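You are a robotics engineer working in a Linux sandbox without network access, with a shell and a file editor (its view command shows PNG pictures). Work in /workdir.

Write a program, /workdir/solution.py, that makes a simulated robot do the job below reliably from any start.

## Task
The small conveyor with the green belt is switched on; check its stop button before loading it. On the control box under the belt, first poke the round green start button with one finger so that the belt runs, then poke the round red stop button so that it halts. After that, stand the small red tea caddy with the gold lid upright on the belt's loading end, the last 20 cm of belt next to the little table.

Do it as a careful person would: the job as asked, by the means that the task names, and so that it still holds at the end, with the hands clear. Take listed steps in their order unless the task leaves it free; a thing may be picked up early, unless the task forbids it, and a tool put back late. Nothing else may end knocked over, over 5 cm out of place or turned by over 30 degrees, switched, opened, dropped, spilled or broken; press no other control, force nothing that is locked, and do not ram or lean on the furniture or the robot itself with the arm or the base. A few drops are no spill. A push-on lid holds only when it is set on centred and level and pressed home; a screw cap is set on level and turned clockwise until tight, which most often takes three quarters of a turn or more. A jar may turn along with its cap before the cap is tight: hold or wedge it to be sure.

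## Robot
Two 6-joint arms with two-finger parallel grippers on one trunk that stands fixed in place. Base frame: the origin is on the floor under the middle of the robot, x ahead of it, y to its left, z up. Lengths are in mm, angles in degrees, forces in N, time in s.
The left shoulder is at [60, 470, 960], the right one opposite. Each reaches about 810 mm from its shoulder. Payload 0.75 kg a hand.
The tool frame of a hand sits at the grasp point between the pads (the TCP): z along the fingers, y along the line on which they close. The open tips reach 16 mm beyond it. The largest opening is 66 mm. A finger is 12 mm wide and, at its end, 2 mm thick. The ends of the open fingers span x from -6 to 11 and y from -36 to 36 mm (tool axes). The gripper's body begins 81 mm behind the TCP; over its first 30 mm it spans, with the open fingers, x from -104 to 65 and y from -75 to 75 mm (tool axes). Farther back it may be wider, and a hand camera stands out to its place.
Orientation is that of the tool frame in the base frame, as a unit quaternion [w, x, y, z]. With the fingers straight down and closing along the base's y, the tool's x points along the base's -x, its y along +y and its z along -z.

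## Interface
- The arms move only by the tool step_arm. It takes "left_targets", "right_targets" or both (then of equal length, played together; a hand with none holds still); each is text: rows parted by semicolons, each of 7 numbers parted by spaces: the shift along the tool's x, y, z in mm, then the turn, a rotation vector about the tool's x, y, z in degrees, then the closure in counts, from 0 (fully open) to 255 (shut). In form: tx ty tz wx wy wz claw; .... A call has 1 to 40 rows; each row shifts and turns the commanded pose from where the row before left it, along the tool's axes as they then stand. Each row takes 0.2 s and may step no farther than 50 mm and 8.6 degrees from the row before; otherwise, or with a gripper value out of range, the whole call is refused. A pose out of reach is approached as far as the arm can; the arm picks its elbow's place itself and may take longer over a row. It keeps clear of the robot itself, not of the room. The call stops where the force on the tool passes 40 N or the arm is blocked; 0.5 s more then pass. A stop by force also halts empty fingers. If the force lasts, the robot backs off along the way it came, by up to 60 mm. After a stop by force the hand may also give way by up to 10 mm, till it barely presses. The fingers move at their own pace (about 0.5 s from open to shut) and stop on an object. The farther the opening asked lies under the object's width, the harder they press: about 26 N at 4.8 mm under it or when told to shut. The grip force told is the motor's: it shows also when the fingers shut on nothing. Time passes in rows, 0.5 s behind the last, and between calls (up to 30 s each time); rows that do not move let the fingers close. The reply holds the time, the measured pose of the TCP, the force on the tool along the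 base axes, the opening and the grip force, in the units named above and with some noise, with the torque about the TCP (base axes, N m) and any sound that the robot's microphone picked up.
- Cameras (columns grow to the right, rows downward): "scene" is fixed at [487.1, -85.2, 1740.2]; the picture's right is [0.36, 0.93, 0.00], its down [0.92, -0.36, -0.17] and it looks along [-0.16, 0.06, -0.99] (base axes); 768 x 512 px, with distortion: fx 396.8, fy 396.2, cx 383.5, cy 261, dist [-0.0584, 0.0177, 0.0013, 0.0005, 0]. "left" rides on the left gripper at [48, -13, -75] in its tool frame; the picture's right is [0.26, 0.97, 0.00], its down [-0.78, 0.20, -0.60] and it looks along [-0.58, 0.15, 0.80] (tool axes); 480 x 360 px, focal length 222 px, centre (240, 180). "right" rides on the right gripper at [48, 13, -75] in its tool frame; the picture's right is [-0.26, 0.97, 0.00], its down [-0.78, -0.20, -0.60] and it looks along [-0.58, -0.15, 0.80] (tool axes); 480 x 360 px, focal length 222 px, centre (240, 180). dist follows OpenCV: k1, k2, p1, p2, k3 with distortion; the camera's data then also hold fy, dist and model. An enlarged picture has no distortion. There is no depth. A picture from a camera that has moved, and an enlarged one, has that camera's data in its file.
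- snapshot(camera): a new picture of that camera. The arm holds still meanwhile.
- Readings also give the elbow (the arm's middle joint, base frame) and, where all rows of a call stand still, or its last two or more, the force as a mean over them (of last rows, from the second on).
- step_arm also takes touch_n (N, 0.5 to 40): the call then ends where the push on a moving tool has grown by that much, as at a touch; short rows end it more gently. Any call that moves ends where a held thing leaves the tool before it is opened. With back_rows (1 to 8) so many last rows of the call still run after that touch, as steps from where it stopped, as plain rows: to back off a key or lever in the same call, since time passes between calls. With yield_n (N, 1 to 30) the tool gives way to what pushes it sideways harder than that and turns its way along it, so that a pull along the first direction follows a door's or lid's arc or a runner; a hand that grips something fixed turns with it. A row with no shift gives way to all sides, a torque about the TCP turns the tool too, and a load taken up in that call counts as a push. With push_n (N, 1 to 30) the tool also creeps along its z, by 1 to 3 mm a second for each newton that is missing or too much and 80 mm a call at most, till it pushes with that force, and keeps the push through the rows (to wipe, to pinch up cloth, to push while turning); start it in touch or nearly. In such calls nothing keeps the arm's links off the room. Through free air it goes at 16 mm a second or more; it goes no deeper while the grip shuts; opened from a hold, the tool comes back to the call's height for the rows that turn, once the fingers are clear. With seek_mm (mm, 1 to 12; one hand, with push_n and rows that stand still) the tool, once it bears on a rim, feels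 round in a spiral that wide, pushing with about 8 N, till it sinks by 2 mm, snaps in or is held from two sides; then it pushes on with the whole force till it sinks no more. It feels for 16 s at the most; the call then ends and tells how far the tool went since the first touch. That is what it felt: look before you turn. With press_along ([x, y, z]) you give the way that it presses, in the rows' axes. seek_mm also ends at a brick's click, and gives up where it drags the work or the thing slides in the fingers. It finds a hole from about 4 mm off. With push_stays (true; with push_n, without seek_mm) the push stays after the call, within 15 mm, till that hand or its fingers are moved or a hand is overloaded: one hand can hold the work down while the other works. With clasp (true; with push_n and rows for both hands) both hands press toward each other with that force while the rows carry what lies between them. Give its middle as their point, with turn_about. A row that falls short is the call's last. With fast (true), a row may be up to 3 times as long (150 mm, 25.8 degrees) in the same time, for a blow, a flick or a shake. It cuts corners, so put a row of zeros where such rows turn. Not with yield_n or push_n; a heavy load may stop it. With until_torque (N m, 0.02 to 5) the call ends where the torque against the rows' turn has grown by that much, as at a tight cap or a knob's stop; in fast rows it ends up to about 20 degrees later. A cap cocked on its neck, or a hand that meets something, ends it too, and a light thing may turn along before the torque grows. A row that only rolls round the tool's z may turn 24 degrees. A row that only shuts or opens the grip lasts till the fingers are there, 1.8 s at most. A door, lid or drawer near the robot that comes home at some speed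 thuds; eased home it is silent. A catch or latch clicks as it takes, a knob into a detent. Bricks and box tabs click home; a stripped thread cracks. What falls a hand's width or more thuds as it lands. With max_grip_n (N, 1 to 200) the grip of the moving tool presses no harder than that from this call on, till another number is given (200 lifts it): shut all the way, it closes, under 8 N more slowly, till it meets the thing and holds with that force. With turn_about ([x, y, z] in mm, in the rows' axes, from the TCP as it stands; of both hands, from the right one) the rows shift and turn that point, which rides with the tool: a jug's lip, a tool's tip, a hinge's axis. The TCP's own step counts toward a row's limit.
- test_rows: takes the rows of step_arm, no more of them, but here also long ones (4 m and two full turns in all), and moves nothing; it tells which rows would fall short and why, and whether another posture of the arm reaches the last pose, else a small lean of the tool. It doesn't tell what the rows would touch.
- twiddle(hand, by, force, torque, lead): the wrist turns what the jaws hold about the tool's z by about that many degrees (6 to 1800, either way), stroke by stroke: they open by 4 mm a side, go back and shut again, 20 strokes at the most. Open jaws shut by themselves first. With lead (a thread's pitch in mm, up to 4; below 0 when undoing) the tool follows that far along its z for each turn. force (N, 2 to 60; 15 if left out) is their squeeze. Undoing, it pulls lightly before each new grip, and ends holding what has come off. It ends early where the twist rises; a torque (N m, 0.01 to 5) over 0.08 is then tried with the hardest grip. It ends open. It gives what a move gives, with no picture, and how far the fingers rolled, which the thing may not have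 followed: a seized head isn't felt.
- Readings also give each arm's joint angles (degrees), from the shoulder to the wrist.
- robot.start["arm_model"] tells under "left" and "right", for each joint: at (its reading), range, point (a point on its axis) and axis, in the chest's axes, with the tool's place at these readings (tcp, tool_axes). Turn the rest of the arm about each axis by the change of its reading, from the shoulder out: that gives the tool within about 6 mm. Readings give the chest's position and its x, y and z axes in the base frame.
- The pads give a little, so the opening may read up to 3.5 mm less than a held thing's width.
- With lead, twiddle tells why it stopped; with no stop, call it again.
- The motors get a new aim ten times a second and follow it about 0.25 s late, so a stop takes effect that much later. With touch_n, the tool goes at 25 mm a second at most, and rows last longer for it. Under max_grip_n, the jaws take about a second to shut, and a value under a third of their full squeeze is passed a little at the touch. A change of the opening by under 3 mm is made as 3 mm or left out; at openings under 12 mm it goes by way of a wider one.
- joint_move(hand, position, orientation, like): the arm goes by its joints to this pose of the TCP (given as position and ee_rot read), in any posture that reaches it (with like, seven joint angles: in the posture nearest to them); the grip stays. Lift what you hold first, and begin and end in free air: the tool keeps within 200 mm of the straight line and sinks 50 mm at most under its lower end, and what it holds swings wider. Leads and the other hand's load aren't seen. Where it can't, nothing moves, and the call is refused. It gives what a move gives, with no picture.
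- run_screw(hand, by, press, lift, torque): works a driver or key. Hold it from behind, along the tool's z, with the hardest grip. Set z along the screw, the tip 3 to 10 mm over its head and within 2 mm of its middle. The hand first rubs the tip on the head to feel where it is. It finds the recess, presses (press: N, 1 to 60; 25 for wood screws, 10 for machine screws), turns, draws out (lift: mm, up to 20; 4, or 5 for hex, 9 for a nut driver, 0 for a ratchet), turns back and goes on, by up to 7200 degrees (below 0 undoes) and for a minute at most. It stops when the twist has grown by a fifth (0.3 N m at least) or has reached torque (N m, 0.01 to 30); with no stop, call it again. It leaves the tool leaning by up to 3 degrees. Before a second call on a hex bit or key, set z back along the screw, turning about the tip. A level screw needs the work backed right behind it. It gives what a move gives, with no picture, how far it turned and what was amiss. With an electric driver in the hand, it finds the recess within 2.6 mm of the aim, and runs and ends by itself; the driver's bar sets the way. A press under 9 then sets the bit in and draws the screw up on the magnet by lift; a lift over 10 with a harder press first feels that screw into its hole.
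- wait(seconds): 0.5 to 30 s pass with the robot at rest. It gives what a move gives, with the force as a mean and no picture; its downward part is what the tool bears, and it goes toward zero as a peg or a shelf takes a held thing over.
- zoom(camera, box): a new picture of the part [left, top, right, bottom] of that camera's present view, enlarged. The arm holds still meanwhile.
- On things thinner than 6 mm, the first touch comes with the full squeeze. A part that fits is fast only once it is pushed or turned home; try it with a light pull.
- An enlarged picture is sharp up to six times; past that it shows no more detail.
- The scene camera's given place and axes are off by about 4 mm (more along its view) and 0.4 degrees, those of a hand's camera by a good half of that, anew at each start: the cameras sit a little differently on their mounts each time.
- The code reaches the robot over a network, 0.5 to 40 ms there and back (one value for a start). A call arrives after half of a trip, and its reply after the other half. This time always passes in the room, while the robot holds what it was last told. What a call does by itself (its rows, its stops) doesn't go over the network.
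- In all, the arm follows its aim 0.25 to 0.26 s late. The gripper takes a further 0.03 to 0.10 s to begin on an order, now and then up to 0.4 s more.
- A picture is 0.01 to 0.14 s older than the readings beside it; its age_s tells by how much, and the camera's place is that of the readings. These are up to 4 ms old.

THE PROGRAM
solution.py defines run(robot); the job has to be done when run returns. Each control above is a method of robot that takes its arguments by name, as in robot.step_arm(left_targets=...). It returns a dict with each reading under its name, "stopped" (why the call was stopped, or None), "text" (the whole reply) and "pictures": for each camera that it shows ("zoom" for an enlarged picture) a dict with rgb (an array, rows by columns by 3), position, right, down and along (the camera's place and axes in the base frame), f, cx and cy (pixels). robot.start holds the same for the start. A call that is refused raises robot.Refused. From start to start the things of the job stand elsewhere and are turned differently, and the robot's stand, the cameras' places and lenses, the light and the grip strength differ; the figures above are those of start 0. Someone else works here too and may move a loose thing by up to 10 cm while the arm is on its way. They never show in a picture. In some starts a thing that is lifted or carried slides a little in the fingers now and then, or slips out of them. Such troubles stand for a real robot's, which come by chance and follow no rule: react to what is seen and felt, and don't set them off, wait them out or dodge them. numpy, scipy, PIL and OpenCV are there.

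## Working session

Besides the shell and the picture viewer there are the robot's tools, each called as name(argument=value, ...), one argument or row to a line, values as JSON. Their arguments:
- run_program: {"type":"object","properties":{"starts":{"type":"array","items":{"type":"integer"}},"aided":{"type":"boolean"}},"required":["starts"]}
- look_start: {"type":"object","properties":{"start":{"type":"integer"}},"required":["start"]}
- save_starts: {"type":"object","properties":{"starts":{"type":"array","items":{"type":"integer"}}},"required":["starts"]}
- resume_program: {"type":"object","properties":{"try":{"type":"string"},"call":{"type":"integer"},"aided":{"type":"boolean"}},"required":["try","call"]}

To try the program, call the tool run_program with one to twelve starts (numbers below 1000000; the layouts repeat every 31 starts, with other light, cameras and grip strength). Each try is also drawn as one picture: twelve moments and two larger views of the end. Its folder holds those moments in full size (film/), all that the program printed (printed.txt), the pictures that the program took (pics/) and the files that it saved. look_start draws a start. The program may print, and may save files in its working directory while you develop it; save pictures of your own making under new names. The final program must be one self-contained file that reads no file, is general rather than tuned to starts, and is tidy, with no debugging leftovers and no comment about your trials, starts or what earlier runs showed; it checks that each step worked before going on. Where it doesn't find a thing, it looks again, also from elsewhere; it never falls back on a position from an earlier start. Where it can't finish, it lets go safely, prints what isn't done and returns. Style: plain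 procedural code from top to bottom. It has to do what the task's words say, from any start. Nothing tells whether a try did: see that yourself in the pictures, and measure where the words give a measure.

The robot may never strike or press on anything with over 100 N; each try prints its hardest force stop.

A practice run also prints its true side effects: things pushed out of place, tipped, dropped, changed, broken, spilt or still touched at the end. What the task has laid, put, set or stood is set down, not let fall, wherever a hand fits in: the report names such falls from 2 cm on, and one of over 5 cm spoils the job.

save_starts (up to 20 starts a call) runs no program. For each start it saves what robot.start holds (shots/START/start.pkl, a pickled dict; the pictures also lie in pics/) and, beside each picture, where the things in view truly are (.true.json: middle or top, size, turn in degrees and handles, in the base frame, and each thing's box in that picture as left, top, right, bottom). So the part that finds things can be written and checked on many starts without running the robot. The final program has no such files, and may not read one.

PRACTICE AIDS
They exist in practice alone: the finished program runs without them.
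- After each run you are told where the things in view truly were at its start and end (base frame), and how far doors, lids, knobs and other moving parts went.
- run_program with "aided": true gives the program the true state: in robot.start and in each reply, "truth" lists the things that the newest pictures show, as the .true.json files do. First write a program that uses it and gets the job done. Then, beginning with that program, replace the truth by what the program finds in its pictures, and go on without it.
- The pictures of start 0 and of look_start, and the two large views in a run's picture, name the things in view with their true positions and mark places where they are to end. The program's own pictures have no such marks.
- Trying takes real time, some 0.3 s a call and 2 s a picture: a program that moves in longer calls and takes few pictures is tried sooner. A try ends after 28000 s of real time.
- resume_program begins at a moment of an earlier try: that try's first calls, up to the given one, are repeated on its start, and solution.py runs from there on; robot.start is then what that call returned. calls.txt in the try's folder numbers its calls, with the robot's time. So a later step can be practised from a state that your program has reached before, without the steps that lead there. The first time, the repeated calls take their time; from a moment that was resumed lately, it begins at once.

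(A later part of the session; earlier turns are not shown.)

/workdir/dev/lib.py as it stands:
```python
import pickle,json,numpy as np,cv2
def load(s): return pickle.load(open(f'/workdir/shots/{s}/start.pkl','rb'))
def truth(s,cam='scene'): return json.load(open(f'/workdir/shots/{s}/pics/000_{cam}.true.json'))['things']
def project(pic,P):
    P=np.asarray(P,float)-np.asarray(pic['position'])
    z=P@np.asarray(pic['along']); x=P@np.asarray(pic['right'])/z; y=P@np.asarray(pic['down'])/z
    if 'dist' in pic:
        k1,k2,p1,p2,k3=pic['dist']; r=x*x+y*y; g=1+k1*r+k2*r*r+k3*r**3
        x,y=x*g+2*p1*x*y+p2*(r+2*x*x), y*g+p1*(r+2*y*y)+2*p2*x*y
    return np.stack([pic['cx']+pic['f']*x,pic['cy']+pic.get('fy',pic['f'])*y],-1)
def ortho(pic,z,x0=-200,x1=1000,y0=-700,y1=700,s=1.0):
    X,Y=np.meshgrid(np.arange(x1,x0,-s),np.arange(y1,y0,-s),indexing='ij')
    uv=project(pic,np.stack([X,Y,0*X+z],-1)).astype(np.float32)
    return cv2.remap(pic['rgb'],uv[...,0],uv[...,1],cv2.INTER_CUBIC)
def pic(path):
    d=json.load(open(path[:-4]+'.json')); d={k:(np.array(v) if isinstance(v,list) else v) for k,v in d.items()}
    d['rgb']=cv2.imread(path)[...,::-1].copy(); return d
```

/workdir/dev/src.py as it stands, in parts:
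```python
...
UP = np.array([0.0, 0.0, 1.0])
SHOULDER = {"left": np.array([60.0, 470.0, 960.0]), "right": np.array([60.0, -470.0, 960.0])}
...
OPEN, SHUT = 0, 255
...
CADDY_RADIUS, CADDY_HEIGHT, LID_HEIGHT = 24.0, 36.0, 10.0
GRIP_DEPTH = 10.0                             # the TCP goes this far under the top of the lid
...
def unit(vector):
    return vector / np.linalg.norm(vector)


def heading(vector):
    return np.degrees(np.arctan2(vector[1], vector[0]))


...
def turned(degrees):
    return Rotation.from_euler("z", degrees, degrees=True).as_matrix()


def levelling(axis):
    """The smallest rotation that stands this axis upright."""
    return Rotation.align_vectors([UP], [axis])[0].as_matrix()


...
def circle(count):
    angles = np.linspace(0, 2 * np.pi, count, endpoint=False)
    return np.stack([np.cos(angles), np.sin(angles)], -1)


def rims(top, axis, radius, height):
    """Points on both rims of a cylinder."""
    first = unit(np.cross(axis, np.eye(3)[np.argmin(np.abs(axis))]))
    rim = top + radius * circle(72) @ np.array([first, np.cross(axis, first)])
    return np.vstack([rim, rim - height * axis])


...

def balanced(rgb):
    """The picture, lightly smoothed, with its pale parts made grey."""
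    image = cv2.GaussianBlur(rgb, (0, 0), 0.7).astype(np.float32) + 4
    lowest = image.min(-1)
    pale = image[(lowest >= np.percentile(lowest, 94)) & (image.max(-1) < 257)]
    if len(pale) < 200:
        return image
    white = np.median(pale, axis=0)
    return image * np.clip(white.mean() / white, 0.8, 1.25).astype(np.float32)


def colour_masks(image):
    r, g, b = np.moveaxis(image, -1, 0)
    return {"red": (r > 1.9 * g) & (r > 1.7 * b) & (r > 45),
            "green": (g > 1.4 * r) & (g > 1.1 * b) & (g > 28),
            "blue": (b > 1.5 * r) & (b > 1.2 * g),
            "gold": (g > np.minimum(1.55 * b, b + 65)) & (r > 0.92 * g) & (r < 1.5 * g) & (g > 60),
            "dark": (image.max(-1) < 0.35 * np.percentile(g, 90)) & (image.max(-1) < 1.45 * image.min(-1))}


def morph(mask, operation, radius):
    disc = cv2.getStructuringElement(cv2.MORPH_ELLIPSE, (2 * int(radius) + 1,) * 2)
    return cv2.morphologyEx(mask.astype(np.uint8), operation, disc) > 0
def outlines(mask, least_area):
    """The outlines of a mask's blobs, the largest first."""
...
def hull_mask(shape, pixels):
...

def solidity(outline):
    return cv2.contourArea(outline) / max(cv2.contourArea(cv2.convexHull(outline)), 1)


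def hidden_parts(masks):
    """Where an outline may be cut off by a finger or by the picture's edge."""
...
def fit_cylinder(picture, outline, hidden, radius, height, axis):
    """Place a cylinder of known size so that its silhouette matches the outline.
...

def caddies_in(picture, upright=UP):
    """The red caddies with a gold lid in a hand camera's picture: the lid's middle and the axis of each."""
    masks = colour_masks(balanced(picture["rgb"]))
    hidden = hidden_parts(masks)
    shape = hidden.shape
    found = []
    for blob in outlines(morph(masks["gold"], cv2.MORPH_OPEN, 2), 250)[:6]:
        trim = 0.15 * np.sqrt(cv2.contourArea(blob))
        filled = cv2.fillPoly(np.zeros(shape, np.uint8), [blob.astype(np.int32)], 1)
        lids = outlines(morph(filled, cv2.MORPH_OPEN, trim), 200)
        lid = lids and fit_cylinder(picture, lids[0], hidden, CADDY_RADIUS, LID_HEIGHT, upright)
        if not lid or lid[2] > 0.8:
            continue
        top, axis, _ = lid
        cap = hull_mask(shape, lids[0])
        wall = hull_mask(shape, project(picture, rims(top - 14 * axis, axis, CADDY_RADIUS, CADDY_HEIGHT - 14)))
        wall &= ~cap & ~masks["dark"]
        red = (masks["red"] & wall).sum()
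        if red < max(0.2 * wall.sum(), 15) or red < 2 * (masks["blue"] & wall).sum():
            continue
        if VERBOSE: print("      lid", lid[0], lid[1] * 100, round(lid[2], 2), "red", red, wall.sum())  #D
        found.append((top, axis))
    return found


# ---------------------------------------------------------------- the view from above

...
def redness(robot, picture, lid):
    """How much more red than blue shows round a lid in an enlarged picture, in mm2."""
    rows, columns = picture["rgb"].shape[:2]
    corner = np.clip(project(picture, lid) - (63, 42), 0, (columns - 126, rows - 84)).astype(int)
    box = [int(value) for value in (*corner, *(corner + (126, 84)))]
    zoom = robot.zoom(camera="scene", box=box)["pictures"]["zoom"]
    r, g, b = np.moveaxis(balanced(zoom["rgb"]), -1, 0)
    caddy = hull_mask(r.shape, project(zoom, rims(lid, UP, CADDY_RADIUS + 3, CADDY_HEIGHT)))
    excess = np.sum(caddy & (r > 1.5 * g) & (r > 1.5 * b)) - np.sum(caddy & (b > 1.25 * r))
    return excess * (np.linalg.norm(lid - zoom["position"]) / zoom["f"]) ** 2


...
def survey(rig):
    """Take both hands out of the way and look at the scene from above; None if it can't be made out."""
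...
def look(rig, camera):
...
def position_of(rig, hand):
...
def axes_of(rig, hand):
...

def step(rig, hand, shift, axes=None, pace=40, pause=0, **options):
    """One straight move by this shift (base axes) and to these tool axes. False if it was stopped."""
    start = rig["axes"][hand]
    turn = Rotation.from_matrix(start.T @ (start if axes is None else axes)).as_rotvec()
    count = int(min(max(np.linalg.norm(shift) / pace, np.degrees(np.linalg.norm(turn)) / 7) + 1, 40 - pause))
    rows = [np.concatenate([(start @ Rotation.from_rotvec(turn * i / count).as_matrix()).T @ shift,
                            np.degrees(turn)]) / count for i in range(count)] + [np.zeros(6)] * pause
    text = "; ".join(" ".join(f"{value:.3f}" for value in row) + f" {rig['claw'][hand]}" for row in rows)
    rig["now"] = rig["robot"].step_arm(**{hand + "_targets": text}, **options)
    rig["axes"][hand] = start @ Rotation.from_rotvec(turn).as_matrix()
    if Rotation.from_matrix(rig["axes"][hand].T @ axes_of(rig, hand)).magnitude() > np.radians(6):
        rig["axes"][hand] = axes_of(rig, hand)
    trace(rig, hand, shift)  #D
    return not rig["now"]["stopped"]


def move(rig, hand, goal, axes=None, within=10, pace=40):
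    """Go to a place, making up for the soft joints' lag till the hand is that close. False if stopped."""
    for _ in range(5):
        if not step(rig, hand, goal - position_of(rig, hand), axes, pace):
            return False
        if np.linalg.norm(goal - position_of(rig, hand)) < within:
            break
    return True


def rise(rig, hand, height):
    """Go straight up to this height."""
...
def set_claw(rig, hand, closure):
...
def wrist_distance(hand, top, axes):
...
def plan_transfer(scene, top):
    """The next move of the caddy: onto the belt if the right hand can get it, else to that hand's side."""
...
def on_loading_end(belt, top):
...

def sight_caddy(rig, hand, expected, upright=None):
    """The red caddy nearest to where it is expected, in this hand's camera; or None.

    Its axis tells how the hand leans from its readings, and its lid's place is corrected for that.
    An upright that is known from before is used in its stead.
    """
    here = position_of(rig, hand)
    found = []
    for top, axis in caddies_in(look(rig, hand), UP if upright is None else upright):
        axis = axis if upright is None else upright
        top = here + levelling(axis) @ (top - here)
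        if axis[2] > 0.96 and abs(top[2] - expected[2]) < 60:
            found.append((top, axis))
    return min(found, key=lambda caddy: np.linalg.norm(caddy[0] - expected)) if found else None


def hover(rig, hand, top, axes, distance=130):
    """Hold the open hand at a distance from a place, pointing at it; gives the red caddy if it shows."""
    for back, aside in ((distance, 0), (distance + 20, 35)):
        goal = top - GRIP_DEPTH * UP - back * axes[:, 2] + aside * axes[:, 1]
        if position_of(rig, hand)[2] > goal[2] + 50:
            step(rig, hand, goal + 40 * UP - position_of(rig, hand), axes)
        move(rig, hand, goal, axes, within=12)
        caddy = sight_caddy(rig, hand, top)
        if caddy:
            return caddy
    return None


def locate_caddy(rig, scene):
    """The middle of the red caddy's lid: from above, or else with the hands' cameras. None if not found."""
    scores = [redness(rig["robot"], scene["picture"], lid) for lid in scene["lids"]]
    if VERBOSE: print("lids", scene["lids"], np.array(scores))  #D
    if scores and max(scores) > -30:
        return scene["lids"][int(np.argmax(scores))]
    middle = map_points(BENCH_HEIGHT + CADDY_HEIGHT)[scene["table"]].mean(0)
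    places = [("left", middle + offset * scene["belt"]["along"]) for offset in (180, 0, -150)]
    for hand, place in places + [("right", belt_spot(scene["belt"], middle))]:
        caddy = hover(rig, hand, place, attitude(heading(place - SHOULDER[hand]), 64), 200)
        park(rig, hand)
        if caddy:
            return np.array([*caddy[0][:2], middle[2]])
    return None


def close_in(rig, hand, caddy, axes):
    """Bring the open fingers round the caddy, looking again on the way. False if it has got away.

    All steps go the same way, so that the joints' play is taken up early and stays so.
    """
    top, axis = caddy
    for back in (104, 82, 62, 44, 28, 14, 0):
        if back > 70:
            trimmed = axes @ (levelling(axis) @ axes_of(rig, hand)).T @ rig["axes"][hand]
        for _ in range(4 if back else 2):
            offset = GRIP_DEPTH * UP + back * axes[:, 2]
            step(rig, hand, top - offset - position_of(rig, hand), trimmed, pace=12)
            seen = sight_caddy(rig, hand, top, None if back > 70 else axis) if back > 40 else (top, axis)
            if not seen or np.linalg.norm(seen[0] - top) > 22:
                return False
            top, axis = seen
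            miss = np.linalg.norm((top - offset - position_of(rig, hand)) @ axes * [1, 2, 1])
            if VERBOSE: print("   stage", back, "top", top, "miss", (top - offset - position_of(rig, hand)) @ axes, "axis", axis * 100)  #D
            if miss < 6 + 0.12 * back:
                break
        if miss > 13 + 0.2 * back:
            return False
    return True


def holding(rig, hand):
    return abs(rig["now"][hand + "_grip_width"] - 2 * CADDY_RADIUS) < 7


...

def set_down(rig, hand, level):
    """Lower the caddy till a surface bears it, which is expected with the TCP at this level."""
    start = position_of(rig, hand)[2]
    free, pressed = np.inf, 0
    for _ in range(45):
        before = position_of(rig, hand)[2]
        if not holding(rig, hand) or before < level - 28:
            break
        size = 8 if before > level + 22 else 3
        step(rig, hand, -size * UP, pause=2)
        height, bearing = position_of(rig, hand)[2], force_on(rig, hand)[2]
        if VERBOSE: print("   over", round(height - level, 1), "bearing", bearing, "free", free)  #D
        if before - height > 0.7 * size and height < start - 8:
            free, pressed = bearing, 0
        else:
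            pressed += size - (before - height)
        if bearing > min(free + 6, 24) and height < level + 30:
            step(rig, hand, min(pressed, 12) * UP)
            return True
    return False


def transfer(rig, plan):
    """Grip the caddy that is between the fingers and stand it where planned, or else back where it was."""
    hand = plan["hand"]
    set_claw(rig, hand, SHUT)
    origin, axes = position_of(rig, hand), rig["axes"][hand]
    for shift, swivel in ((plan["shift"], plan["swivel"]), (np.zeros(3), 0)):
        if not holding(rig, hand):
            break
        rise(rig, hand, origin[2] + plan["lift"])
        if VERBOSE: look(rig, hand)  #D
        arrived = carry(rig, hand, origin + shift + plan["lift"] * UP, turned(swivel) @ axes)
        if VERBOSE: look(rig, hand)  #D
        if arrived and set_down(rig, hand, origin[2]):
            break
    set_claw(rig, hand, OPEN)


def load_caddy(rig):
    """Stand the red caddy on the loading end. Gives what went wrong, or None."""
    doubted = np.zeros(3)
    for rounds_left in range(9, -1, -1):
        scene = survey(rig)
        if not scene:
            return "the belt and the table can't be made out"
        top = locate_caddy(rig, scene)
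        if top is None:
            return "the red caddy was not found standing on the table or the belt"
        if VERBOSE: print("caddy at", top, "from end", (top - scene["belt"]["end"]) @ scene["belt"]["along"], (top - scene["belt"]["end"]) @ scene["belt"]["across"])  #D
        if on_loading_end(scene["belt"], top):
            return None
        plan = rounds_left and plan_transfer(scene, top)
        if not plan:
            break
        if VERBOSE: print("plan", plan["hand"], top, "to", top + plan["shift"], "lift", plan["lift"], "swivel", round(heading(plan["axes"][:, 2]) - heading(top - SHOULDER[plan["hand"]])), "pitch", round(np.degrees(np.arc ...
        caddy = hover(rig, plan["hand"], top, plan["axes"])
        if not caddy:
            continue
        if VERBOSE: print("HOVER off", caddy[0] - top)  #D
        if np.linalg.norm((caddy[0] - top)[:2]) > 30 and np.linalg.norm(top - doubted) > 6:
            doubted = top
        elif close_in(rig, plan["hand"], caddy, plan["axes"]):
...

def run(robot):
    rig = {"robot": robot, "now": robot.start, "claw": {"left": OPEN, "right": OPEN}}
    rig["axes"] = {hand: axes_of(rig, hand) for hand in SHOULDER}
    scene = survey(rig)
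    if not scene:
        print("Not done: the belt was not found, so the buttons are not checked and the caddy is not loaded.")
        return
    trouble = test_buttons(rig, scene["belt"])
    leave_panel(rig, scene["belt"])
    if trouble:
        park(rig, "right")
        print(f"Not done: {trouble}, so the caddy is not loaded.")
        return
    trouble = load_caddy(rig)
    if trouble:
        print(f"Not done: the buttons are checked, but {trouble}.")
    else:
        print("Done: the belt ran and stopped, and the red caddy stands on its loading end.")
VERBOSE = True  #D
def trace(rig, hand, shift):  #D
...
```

View /tmp/a.png

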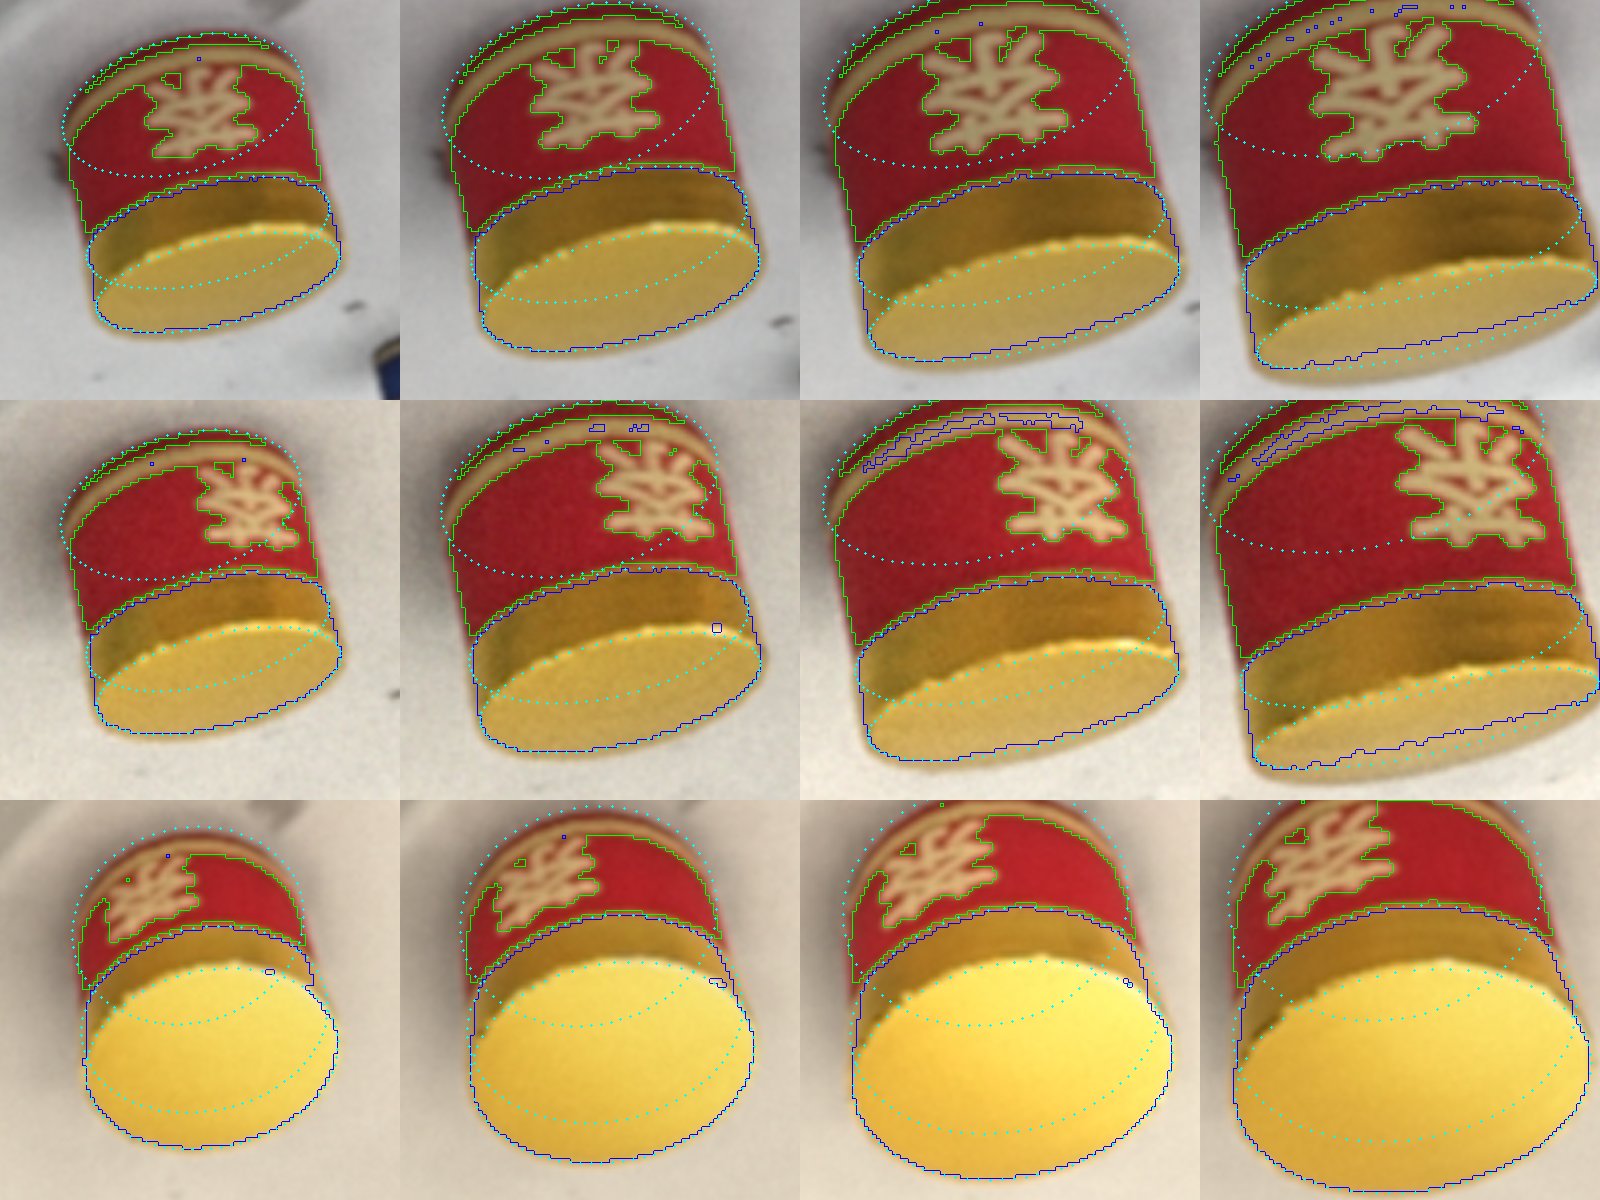

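```bash
cd /workdir && cat > dev/t_fit2.py <<'E'
import sys,glob,re; sys.path.insert(0,'/workdir/dev')
from lib import pic; import src; from src import *
src.VERBOSE=False
def tool(p,s):
    C=np.array([[-0.26*s,0.97,0],[-0.78,-0.2*s,-0.6],[-0.58,-0.15*s,0.8]]); u,_,v=np.linalg.svd(C); C=u@v
    R=np.array([p['right'],p['down'],p['along']]).T@C; return p['position']-R@[48,13*s,-75],R
def whole(p,top,axis,RB=23.0,fixaxis=False):
    im=balanced(p['rgb']); m=colour_masks(im); hidden=hidden_parts(m); shape=hidden.shape
    w=im[...,0]-im[...,2]
    solid=(w>0.5*cv2.dilate(w,cv2.getStructuringElement(2,(7,7))))&(w>22)
    room=hull_mask(shape,project(p,rims(top+4*axis,axis,29,44)))
    core=hull_mask(shape,project(p,rims(top-3*axis,axis,20,30)))
    o=outlines(morph((solid&room)|core,cv2.MORPH_OPEN,2),1)[0]
    D=circle(32).T; ext=o@D; far=o[ext.argmax(0)].astype(int); free=~hidden[far[:,1],far[:,0]]
    d=np.linalg.norm(top-p['position'])
    def model(g):
        a=unit(axis+g[3:]); return np.vstack([rims(g[:3],a,24,10),rims(g[:3],a,RB,36)])
    def f(g): return np.r_[((project(p,model(g))@D).max(0)-ext.max(0)-0.5)[free]*d/p['f'],(200 if fixaxis else 2)*g[3:]]
    r=least_squares(f,np.r_[top,0,0,0],loss='soft_l1',f_scale=0.4,x_scale=[1,1,1,.02,.02,.02])
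    return r.x[:3],unit(axis+r.x[3:]),np.abs(r.fun[:-3]).mean(),o,model(r.x),free.sum()
if __name__=='__main__':
  ims=[]; RB=float(sys.argv[1])
  for run in sys.argv[2:]:
    for hand,s in(('right',1),('left',-1)):
        fs=sorted(glob.glob(run+f'/pics/*{hand}.png'))[-7:-1]; print(run,hand)
        for i,f in enumerate(fs):
            p=pic(f); tcp,R=tool(p,s)
            if i<5:
                F=caddies_in(p)
                if not F: continue
                top,ax=F[0][:2]
                if i==2: A=ax
            else: top,ax=tcp+10*A,A
            t,a,e,o,M,n=whole(p,top,ax,RB)
            if i==5:
                t,a,e,o,M,n=whole(p,t,ax,RB,True)
                v=levelling(A)@(t-tcp); h=unit(R[:,2]*[1,1,0]); print('   held: forward %.1f side %.1f up %.1f'%(v@h,v@np.cross(UP,h),v[2]),round(e,2),n)
            else: print('  ',top,ax*100,'|',t,a*100,round(e,2),n,'dist',np.linalg.norm(top-p['position']).round(1),np.linalg.norm(t-p['position']).round(1))
            if i in(0,2,4,5) and hand=='right':
                K=3; im=cv2.resize(p['rgb'],None,fx=K,fy=K,interpolation=cv2.INTER_CUBIC)
                cv2.polylines(im,[((o+0.5)*K).astype(np.int32)],True,(0,0,255),1)
                for q in project(p,M): cv2.circle(im,tuple(((q+0.5)*K).astype(int)),1,(0,255,255),-1)
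                c=((project(p,t-18*a)+0.5)*K).astype(int); im=cv2.copyMakeBorder(im,400,400,400,400,cv2.BORDER_CONSTANT)
                ims.append(cv2.resize(im[c[1]+150:c[1]+650,c[0]+150:c[0]+650],(380,380),interpolation=cv2.INTER_AREA))
  cv2.imwrite('/tmp/a.png',np.vstack([np.hstack(ims[i:i+4]) for i in range(0,12,4)])[...,::-1])
E
python3 dev/t_fit2.py 23.3 runs/011_start{12,17,3,0}
```

```text
runs/011_start12 right
   [334.5 211.1 833.9] [ -1.4   0.3 100. ] | [332.2 205.2 837.3] [-2.6 -2.3 99.9] 0.14 32 dist 223.4 216.1
   [332.7 210.4 836.7] [ -0.2   0.8 100. ] | [330.  205.3 839.3] [-2.4 -2.1 99.9] 0.15 32 dist 180.3 174.0
   [331.7 208.  836.9] [ -1.1   0.8 100. ] | [329.7 204.3 838.9] [-2.8 -1.7 99.9] 0.1 32 dist 159.4 154.7
   [331.7 206.9 836.9] [ -0.6   1.9 100. ] | [329.5 203.4 839.1] [-3.4 -0.6 99.9] 0.13 32 dist 140.4 135.8
   [332.1 207.2 836.4] [ 0.2  4.  99.9] | [329.5 202.9 839.2] [-3.2 -1.1 99.9] 0.09 32 dist 127.3 121.7
   held: forward -8.4 side -2.6 up 12.7 0.12 17
runs/011_start12 left
   [469.  202.5 832.3] [ 9.6  6.6 99.3] | [466.6 203.4 835.4] [-0.7  7.7 99.7] 0.14 32 dist 206.4 202.5
   [470.7 204.3 835.4] [ 4.8  3.4 99.8] | [468.8 205.6 837.5] [-1.7  8.4 99.6] 0.14 32 dist 172.0 169.1
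   [470.7 205.9 834.4] [ 5.4  4.4 99.8] | [468.4 207.1 836.7] [-1.9  7.7 99.7] 0.11 32 dist 157.6 154.4
   [471.6 208.5 833.8] [ 1.3  5.2 99.9] | [470.3 209.2 835.5] [-0.4  7.3 99.7] 0.12 32 dist 136.2 134.0
   [471.8 210.  834.6] [ 1.5  5.3 99.8] | [470.6 210.6 836. ] [-0.   6.8 99.8] 0.1 32 dist 119.6 117.7
   held: forward -1.6 side 0.8 up 14.3 0.17 23
runs/011_start17 right
   [398.3 158.2 843.7] [ 3.2 -4.4 99.8] | [394.4 151.8 847.2] [ 0.9 -6.  99.8] 0.17 32 dist 217.1 208.8
   [399.3 155.2 843.3] [ 2.1 -3.6 99.9] | [396.  150.2 846.1] [ 1.  -5.8 99.8] 0.15 32 dist 180.2 173.6
   [397.8 153.9 843.6] [ 3.  -4.2 99.9] | [395.2 150.1 845.9] [ 1.2 -5.2 99.9] 0.15 32 dist 158.3 153.2
   [396.9 152.6 843.6] [ 4.3 -2.3 99.9] | [394.4 148.8 845.7] [ 1.1 -5.7 99.8] 0.12 32 dist 140.8 135.8
   [396.6 152.4 843. ] [ 4.8 -0.6 99.9] | [393.6 148.1 845.6] [ 1.3 -5.6 99.8] 0.11 32 dist 126.0 120.3
   held: forward -7.2 side -0.0 up 13.3 0.13 17
runs/011_start17 left
   [525.3 335.2 831. ] [11.1  4.4 99.3] | [522.6 335.4 834.1] [-1.   4.4 99.9] 0.16 32 dist 205.1 201.3
   [526.5 336.4 833.4] [ 9.4  4.8 99.4] | [524.2 336.7 835.1] [-1.4  4.3 99.9] 0.12 32 dist 170.5 168.0
   [526.7 336.5 833.1] [ 8.   4.9 99.6] | [523.9 337.  835.6] [-2.2  4.7 99.9] 0.11 32 dist 159.0 155.6
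   [527.2 337.7 833.6] [ 4.2  4.5 99.8] | [525.1 338.  835.4] [-1.3  4.2 99.9] 0.1 32 dist 136.9 134.3
   [527.  338.4 833.7] [ 3.   3.3 99.9] | [525.2 338.7 835.3] [-0.5  3.8 99.9] 0.08 32 dist 120.6 118.3
   held: forward 0.2 side -0.3 up 14.1 0.12 27
runs/011_start3 right
   [344.5  96.2 829.4] [ -1.4  -0.9 100. ] | [341.3  91.2 834.1] [-7.7 -8.4 99.3] 0.17 32 dist 217.1 209.7
   [343.7  98.1 834.4] [ -1.3   1.2 100. ] | [342.5  96.2 836.3] [-3.3 -0.6 99.9] 0.14 32 dist 176.1 173.1
   [342.8  97.5 833.8] [ -1.2   0.9 100. ] | [341.4  95.6 835.7] [ -3.   -0.5 100. ] 0.09 32 dist 156.7 153.7
   [342.   97.2 834.3] [ -1.7   1.4 100. ] | [341.1  96.  835.7] [-3.1  0.6 99.9] 0.11 32 dist 137.9 135.9
   [341.7  97.  834.7] [ -0.8   1.7 100. ] | [341.   96.1 836. ] [ -1.5   1.6 100. ] 0.08 32 dist 123.0 121.3
   held: forward -3.2 side -0.6 up 11.7 0.16 21
runs/011_start3 left
   [564.  253.9 826.6] [ 7.2 -1.  99.7] | [560.9 254.5 830.6] [ -2.7   1.  100. ] 0.18 32 dist 209.8 204.8
   [564.1 254.5 829.7] [ 3.8 -1.1 99.9] | [561.3 255.2 833. ] [-2.8  1.5 99.9] 0.12 32 dist 168.8 164.6
   [563.8 254.6 830.2] [  2.5  -1.7 100. ] | [561.1 255.5 832.9] [-3.1  2.1 99.9] 0.11 32 dist 155.0 151.3
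   [563.8 254.7 830.7] [  1.   1. 100.] | [562.4 254.9 832.3] [ -0.3   0.6 100. ] 0.1 32 dist 139.1 137.0
   [563.9 254.6 831.5] [  0.1  -0.3 100. ] | [561.4 256.8 841.9] [ 4.1  2.7 99.9] 1.21 32 dist 119.8 109.9
   held: forward -4.7 side -0.7 up 17.0 1.33 26
runs/011_start0 right
   [353.6 137.6 835.2] [ 8.5 -2.1 99.6] | [351.9 134.9 837.6] [ 7.9 -3.  99.6] 0.14 32 dist 212.5 208.5
   [356.7 138.9 841.3] [10.3 -3.6 99.4] | [355.  136.2 843.1] [ 8.  -4.3 99.6] 0.12 32 dist 181.4 177.7
   [355.5 138.7 843.6] [ 8.8 -3.  99.6] | [354.8 137.  844.6] [ 8.3 -5.4 99.5] 0.11 32 dist 158.3 156.2
   [355.7 138.1 844. ] [ 8.7 -3.6 99.6] | [354.9 136.2 845.5] [ 8.4 -4.2 99.6] 0.09 32 dist 140.2 137.7
   [356.3 137.3 843.7] [ 8.9 -3.5 99.5] | [355.4 135.5 844.8] [ 7.9 -5.6 99.5] 0.08 32 dist 124.1 121.7
   held: forward -4.0 side 1.3 up 12.4 0.09 19
runs/011_start0 left
   [390.  251.5 830.7] [ 1.4 -3.8 99.9] | [386.7 252.5 834.5] [-8.7 -3.4 99.6] 0.19 32 dist 212.7 207.8
   [388.1 249.2 832.5] [ 0.1 -5.5 99.8] | [385.6 250.4 834.9] [-7.2 -3.7 99.7] 0.15 32 dist 174.1 170.6
   [387.6 246.9 833.3] [ 0.8 -6.  99.8] | [385.9 247.6 834.7] [-5.4 -4.6 99.7] 0.15 32 dist 156.0 153.9
   [386.2 245.6 834.1] [ 0.8 -5.2 99.9] | [384.8 246.1 835.1] [-5.  -4.2 99.8] 0.14 32 dist 136.2 134.6
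   [385.2 244.3 834.1] [-1.6 -4.4 99.9] | [383.3 245.3 835.4] [-6.3 -2.5 99.8] 0.11 32 dist 120.0 117.7
   held: forward 1.0 side 1.3 up 14.2 0.07 24
```

View /tmp/a.png

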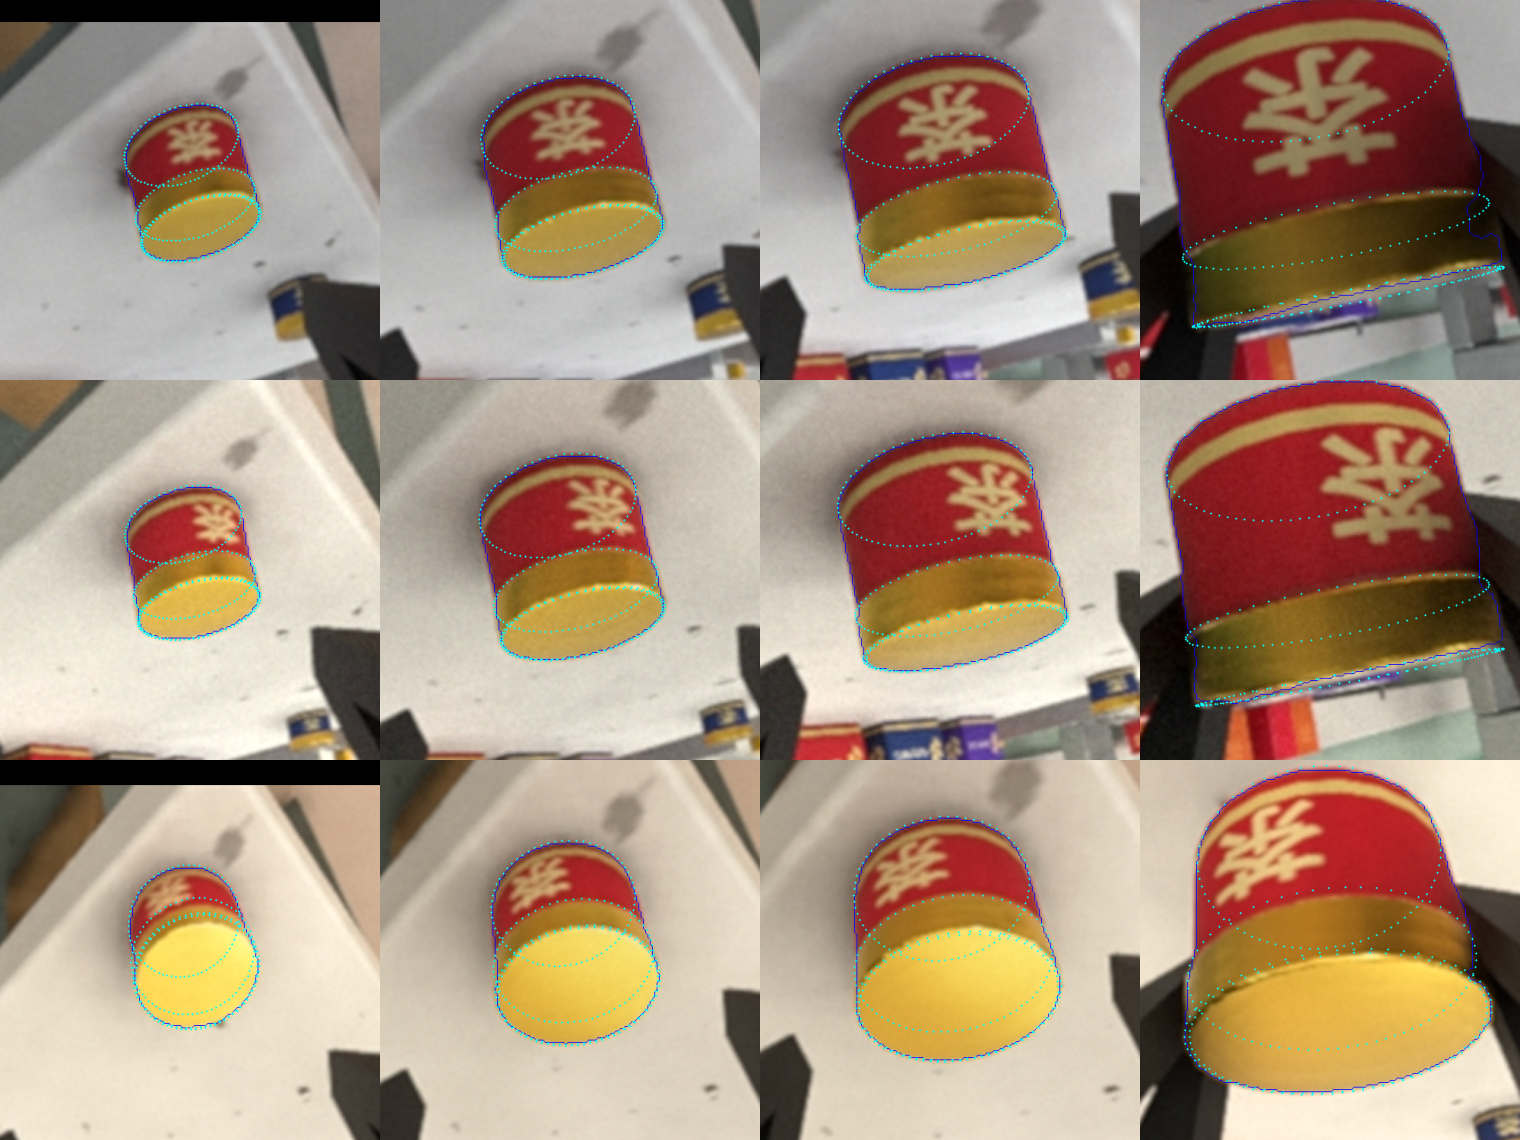

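```bash
cd /workdir && python3 - <<'E'
s=open('dev/src.py').read()
def rep(a,b,new):
    global s
    i=s.index(a); j=s.index(b,i); s=s[:i]+new+s[j:]

rep('def balanced(','def colour_masks(','''def balanced(rgb, sample=None):
    """The picture, lightly smoothed, with the pale parts of the sample (or its own) made grey."""
    image, sample = (cv2.GaussianBlur(source, (0, 0), 0.7).astype(np.float32) + 4
                     for source in (rgb, rgb if sample is None else sample))
    lowest = sample.min(-1)
    pale = sample[(lowest >= np.percentile(lowest, 94)) & (sample.max(-1) < 257)]
    if len(pale) < 200:
        return image
    white = np.median(pale, axis=0)
    return image * np.clip(white.mean() / white, 0.8, 1.25).astype(np.float32)


''')
s=s.replace('balanced(zoom["rgb"])','balanced(zoom["rgb"], picture["rgb"])')

rep('def caddies_in(','# ---------------------------------------------------------------- the view from above','''def caddies_in(picture):
    """The red caddies with a gold lid in a hand camera's picture: the lid's middle and the axis of each.

    The lid gives a first place, which the whole silhouette, taken at half its contrast, then betters.
    """
    image = balanced(picture["rgb"])
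    masks = colour_masks(image)
    hidden = hidden_parts(masks)
    warmth = image[..., 0] - image[..., 2]
    warm = warmth > np.maximum(cv2.dilate(warmth, cv2.getStructuringElement(cv2.MORPH_ELLIPSE, (7, 7))) / 2, 22)
    found = []
    for blob in outlines(morph(masks["gold"], cv2.MORPH_OPEN, 2), 250)[:6]:
        filled = cv2.fillPoly(np.zeros(warm.shape, np.uint8), [blob.astype(np.int32)], 1)
        lids = outlines(morph(filled, cv2.MORPH_OPEN, 0.15 * np.sqrt(filled.sum())), 200)
        lid = lids and fit_cylinder(picture, lids[0], hidden, CADDY_RADIUS, LID_HEIGHT, UP)
        if not lid or lid[2] > 0.8:
            continue
        top, axis, _ = lid
        wall = cylinder_mask(picture, top - 14 * axis, axis, CADDY_RADIUS, CADDY_HEIGHT - 14)
        wall &= ~hull_mask(warm.shape, lids[0]) & ~masks["dark"]
        red = (masks["red"] & wall).sum()
        if red < max(0.12 * wall.sum(), 15) or red < 2 * (masks["blue"] & wall).sum():
            continue
        core = cylinder_mask(picture, top - 3 * axis, axis, CADDY_RADIUS - 4, CADDY_HEIGHT - 8)
        room = cylinder_mask(picture, top + 4 * axis, axis, CADDY_RADIUS + 5, CADDY_HEIGHT + 8)
        body = outlines(morph(core | (warm & room), cv2.MORPH_OPEN, 2), 1)[0]
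        whole = fit_cylinder(picture, body, hidden | ~morph(room, cv2.MORPH_ERODE, 2),
                             CADDY_RADIUS - 0.3, CADDY_HEIGHT, axis)
        if VERBOSE: print("      lid", lid[0], lid[1] * 100, round(lid[2], 2), "red", round(red / wall.sum(), 2), "whole", whole and str(whole[0]) + str(whole[1] * 100) + str(round(whole[2], 2)))  #D
        found.append(whole[:2] if whole and whole[2] < 0.35 else (top, axis))
    return found


''')
s=s.replace('''def solidity(''','''def cylinder_mask(picture, top, axis, radius, height):
    return hull_mask(picture["rgb"].shape[:2], project(picture, rims(top, axis, radius, height)))


def solidity(''')
s=s.replace("caddy = hull_mask(r.shape, project(zoom, rims(lid, UP, CADDY_RADIUS + 3, CADDY_HEIGHT)))","caddy = cylinder_mask(zoom, lid, UP, CADDY_RADIUS + 3, CADDY_HEIGHT)")

rep('def step(','def move(','''def step(rig, hand, shift, axes=None, pace=40, pause=0, curved=False):
    """One move by this shift (base axes) and to these tool axes. False if it was stopped.

    The way is straight, or else curves along with the turn. The pace is in mm a row.
    """
    start = rig["axes"][hand]
    turn = Rotation.from_matrix(start.T @ (start if axes is None else axes)).as_rotvec()
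    count = int(min(max(np.linalg.norm(shift) / pace, np.degrees(np.linalg.norm(turn)) / 7) + 1, 40 - pause))
    frames = [start @ Rotation.from_rotvec(turn * i / count).as_matrix() for i in range(count)]
    shifts = [np.linalg.solve(sum(frames), shift) if curved else frame.T @ shift / count for frame in frames]
    rows = [(*part, *np.degrees(turn) / count) for part in shifts] + [np.zeros(6)] * pause
    text = "; ".join(" ".join(f"{value:.3f}" for value in row) + f" {rig['claw'][hand]}" for row in rows)
    rig["now"] = rig["robot"].step_arm(**{hand + "_targets": text})
    rig["axes"][hand] = start @ Rotation.from_rotvec(turn).as_matrix()
    if Rotation.from_matrix(rig["axes"][hand].T @ axes_of(rig, hand)).magnitude() > np.radians(6):
        rig["axes"][hand] = axes_of(rig, hand)
    trace(rig, hand, shift)  #D
    return not rig["now"]["stopped"]


''')

rep('def sight_caddy(','def hover(','''def sight_caddy(rig, hand, expected):
    """The red caddy nearest to where it is expected, in this hand's camera: its lid and axis; or None.

    The axis tells how the hand leans from its readings, and the lid's place is corrected for that.
    """
    here = position_of(rig, hand)
    found = [(here + levelling(axis) @ (top - here), axis) for top, axis in caddies_in(look(rig, hand))]
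    found = [(top, axis) for top, axis in found if axis[2] > 0.96 and abs(top[2] - expected[2]) < 60]
    return min(found, key=lambda caddy: np.linalg.norm(caddy[0] - expected)) if found else None


''')
s=s.replace("sight_caddy(rig, hand, top, None if back > 70 else axis) if back > 40","sight_caddy(rig, hand, top) if back > 40")

rep('def locate_caddy(','    middle = map_points','''def times_doubted(doubts, top):
    return sum(np.linalg.norm(top - place) < 8 for place in doubts)


def locate_caddy(rig, scene, doubts):
    """The middle of the red caddy's lid: from above, or else with the hands' cameras. None if not found.

    From straight above all caddies look alike, so a lid counts less where a hand has looked in vain.
    """
    scores = [min(redness(rig["robot"], scene["picture"], lid), 40) - 25 * times_doubted(doubts, lid)
              - np.linalg.norm(lid - scene["belt"]["end"]) / 100 for lid in scene["lids"]]
    if VERBOSE: print("lids", scene["lids"], np.array(scores))  #D
    if scores and max(scores) > -40:
        return scene["lids"][int(np.argmax(scores))]
''')

rep('def holding(','def set_down(','''def holding(rig, hand, least=20):
    return least < rig["now"][hand + "_grip_width"] < 2 * CADDY_RADIUS + 7


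def carry(rig, hand, goal, axes):
    """Take the held caddy to a place, on an arc round the shoulder. False if it is lost or held up."""
    for _ in range(5):
        if not holding(rig, hand):
            return False
        if np.linalg.norm((goal - position_of(rig, hand))[:2]) < 9:
            return True
        step(rig, hand, goal - position_of(rig, hand), axes, pace=32, curved=True)
    return holding(rig, hand) and np.linalg.norm((goal - position_of(rig, hand))[:2]) < 20


''')

rep('def transfer(','def run(','''def transfer(rig, plan):
    """Grip the caddy that is between the fingers and stand it where planned, or else back where it was."""
    hand = plan["hand"]
    set_claw(rig, hand, SHUT)
    origin, axes = position_of(rig, hand), rig["axes"][hand]
    if holding(rig, hand, 2 * CADDY_RADIUS - 7):
        for shift, swivel in ((plan["shift"], plan["swivel"]), (np.zeros(3), 0)):
            rise(rig, hand, origin[2] + plan["lift"])
            if VERBOSE: held(rig, hand)  #D
            arrived = carry(rig, hand, origin + shift + plan["lift"] * UP, turned(swivel) @ axes)
            if (arrived and set_down(rig, hand, origin[2])) or not holding(rig, hand):
                break
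    set_claw(rig, hand, OPEN)


def load_caddy(rig):
    """Stand the red caddy on the loading end. Gives what went wrong, or None."""
    doubts = []
    for rounds_left in range(10, -1, -1):
        scene = survey(rig)
        if not scene:
            return "the belt and the table can't be made out"
        top = locate_caddy(rig, scene, doubts)
        if top is None:
            return "the red caddy was not found standing on the table or the belt"
        if VERBOSE: print("caddy at", top, "from end", round((top - scene["belt"]["end"]) @ scene["belt"]["along"]), round((top - scene["belt"]["end"]) @ scene["belt"]["across"]))  #D
        if on_loading_end(scene["belt"], top):
            return None
        plan = rounds_left and plan_transfer(scene, top)
        if not plan:
            break
        if VERBOSE: print("plan", plan["hand"], top, "to", top + plan["shift"], "lift", plan["lift"], "swivel", round(heading(plan["axes"][:, 2]) - heading(top - SHOULDER[plan["hand"]])), "pitch", round(np.degrees(np.arcsin(-plan["axes"][2, 2]))), "wrist", round(wrist_distance(plan["hand"], top, plan["axes"])))  #D
        caddy = hover(rig, plan["hand"], top, plan["axes"])
        if VERBOSE: print("HOVER off", caddy and caddy[0] - top)  #D
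        if not caddy or np.linalg.norm((caddy[0] - top)[:2]) > (45 if times_doubted(doubts, top) else 30):
            doubts.append(top)
        elif close_in(rig, plan["hand"], caddy, plan["axes"]):
            if VERBOSE: print("GRASP", plan["hand"], "tcp-scene", position_of(rig, plan["hand"]) - top + GRIP_DEPTH * UP)  #D
            transfer(rig, plan)
    return "the caddy could not be stood on the loading end"


''')
s+='''import builtins  #D
def print(*a):  #D
    with open("log.txt", "a") as f: builtins.print(*a, file=f)  #D
    if str(a[0]).startswith(("Done", "Not done")): builtins.print(*a)  #D
def held(rig, hand):  #D
    p = look(rig, hand); tcp = position_of(rig, hand); R = axes_of(rig, hand)  #D
    im = balanced(p["rgb"]); hidden = hidden_parts(colour_masks(im)); w = im[..., 0] - im[..., 2]  #D
    warm = w > np.maximum(cv2.dilate(w, cv2.getStructuringElement(2, (7, 7))) / 2, 22)  #D
    top = tcp + 10 * UP  #D
    room = cylinder_mask(p, top + 5 * UP, UP, 30, 48); core = cylinder_mask(p, top - 5 * UP, UP, 17, 26)  #D
    f = fit_cylinder(p, outlines(morph(core | (warm & room), cv2.MORPH_OPEN, 2), 1)[0], hidden | ~morph(room, cv2.MORPH_ERODE, 2), 23.7, 36, UP)  #D
    if not f: return print("HELD ?")  #D
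    v = levelling(f[1]) @ (f[0] - tcp); h = unit(R[:, 2] * [1, 1, 0])  #D
    print("HELD", hand, "fwd %.1f side %.1f up %.1f misfit %.2f w %.1f" % (v @ h, v @ np.cross(UP, h), v[2], f[2], rig["now"][hand + "_grip_width"]))  #D
'''
open('dev/src.py','w').write(s)
E
cat > dev/t_fit3.py <<'E'
import sys,glob,builtins; sys.path.insert(0,'/workdir/dev')
from lib import pic; import src
src.print=builtins.print
for f in sys.argv[1:]:
    builtins.print(f[-28:],end=' '); 
    if not src.caddies_in(pic(f)): builtins.print()
E
python3 dev/t_fit3.py $(for s in 3 12 22; do ls runs/011_start$s/pics/*left.png | tail -7| head -5; ls runs/011_start$s/pics/*right.png | tail -7 | head -5; done) | sed 's/  */ /g'; cp dev/src.py solution.py
```

```text
011_start3/pics/068_left.png lid [564. 253.9 826.6] [ 7.2 -1. 99.7] 0.2 red 0.31 whole [559.7 254.9 832.6][-6.3 2.3 99.8]0.17
011_start3/pics/071_left.png lid [564.1 254.5 829.7] [ 3.8 -1.1 99.9] 0.25 red 0.39 whole [560.1 255.5 834.6][-6.6 2.6 99.7]0.13
011_start3/pics/073_left.png lid [563.8 254.6 830.2] [ 2.5 -1.7 100. ] 0.21 red 0.44 whole [559.7 255.9 834.4][-7.8 3.2 99.6]0.12
011_start3/pics/075_left.png lid [563.8 254.7 830.7] [ 1. 1. 100.] 0.24 red 0.51 whole [559.9 255.6 834.1][-8.3 2.7 99.6]0.12
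011_start3/pics/077_left.png lid [563.9 254.6 831.5] [ 0.1 -0.3 100. ] 0.2 red 0.57 whole [561.2 255.4 833.9][-5.8 2.3 99.8]0.08
11_start3/pics/118_right.png lid [344.2 95.9 830. ] [ -1.7 0.3 100. ] 0.24 red 0.36 whole [340.3 89.3 835.4][-10.5 -13.7 98.5]0.19
11_start3/pics/121_right.png lid [343.7 98.1 834.4] [ -1.3 1.2 100. ] 0.18 red 0.42 whole [342.5 96.3 836.4][-4.2 -1.9 99.9]0.2
11_start3/pics/123_right.png lid [342.8 97.5 833.8] [ -1.2 0.9 100. ] 0.2 red 0.43 whole [341.3 95.5 835.8][-4.4 -2.2 99.9]0.19
11_start3/pics/125_right.png lid [342. 97.2 834.3] [ -1.7 1.4 100. ] 0.18 red 0.45 whole [340.9 96. 835.7][-4.7 -1. 99.9]0.19
11_start3/pics/127_right.png lid [341.7 97. 834.7] [ -0.8 1.7 100. ] 0.17 red 0.49 whole [341. 96.2 836.1][ -2.5 0.6 100. ]0.16
11_start12/pics/059_left.png lid [469. 202.5 832.3] [ 9.6 6.6 99.3] 0.19 red 0.31 whole [465.3 204.1 837.5][-4.5 9.2 99.5]0.13
11_start12/pics/061_left.png lid [470.7 204.3 835.4] [ 4.8 3.4 99.8] 0.21 red 0.38 whole [467.7 206.3 839. ][-5.3 10.3 99.3]0.13
11_start12/pics/064_left.png lid [470.7 205.9 834.4] [ 5.4 4.4 99.8] 0.21 red 0.41 whole [467.5 207.6 837.9][-5.2 9.2 99.4]0.12
11_start12/pics/066_left.png lid [471.6 208.5 833.8] [ 1.3 5.2 99.9] 0.26 red 0.54 whole [469. 209.7 836.5][-5.1 8.9 99.5]0.14
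11_start12/pics/068_left.png lid [471.8 210. 834.6] [ 1.5 5.3 99.8] 0.19 red 0.58 whole [469.4 211.1 836.7][-4.7 8.3 99.5]0.14
1_start12/pics/105_right.png lid [334.5 211.1 833.9] [ -1.4 0.3 100. ] 0.19 red 0.49 whole [332.1 205.6 837.4][-3.6 -1.8 99.9]0.19
1_start12/pics/107_right.png lid [332.7 210.4 836.7] [ -0.2 0.8 100. ] 0.19 red 0.55 whole [330. 205.6 839.4][-2.9 -2.3 99.9]0.18
1_start12/pics/109_right.png lid [331.7 208. 836.9] [ -1.1 0.8 100. ] 0.18 red 0.57 whole [329.8 204.5 839.1][-3.1 -2.1 99.9]0.14
1_start12/pics/111_right.png lid [331.7 206.9 836.9] [ -0.6 1.9 100. ] 0.17 red 0.57 whole [329.5 203.7 839.3][-4.1 -0.5 99.9]0.14
1_start12/pics/113_right.png lid [332.3 207.6 836.2] [ 0.4 3.7 99.9] 0.23 red 0.6 whole [329.6 203.1 839.3][-3.6 -1.6 99.9]0.16
11_start22/pics/086_left.png lid [612.7 190.5 824.8] [ 1.2 -5.7 99.8] 0.24 red 0.41 whole [608.2 192. 828.7][-7.2 -0.4 99.7]0.21
11_start22/pics/089_left.png lid [614.3 189.1 825.7] [-3.1 -7.4 99.7] 0.29 red 0.5 whole [610.4 190.7 828.5][-4.8 -0.7 99.9]0.16
11_start22/pics/091_left.png lid [614.7 191.2 827.3] [-1.1 -9.6 99.5] 0.26 red 0.52 whole [610.7 192.6 830.6][-5.6 -2.4 99.8]0.43
11_start22/pics/093_left.png lid [615.5 190.5 828.2] [ 0.4 -8.6 99.6] 0.2 red 0.55 whole [615.1 190.9 830. ][ 6. -5.9 99.6]0.42
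11_start22/pics/095_left.png lid [615.7 191. 829.1] [ 2. -7.8 99.7] 0.2 red 0.56 whole [615.7 191.2 830.1][ 6. -5. 99.7]0.3
1_start22/pics/136_right.png lid [389.6 141.7 830. ] [ 0.9 1.1 100. ] 0.25 red 0.67 whole [386.8 138. 833. ][ -2.8 0.3 100. ]0.18
1_start22/pics/139_right.png lid [388.7 141.6 831.6] [ 1. 1.8 100. ] 0.17 red 0.73 whole [386.1 138. 834.1][ -2.1 0.4 100. ]0.15
1_start22/pics/141_right.png lid [387.2 139.3 832.6] [ 0.5 2.1 100. ] 0.17 red 0.73 whole [385.6 137.1 834.3][ -1.7 -0.1 100. ]0.19
1_start22/pics/143_right.png lid [387.9 139.9 832.4] [ 0.4 2.4 100. ] 0.19 red 0.77 whole [385.7 136.7 834.6][ -0.7 -0. 100. ]0.12
1_start22/pics/145_right.png lid [387.3 139.6 832.7] [ 0.7 3.9 99.9] 0.23 red 0.78 whole [385.2 136.7 835. ][ -1.8 -0.5 100. ]0.15
```

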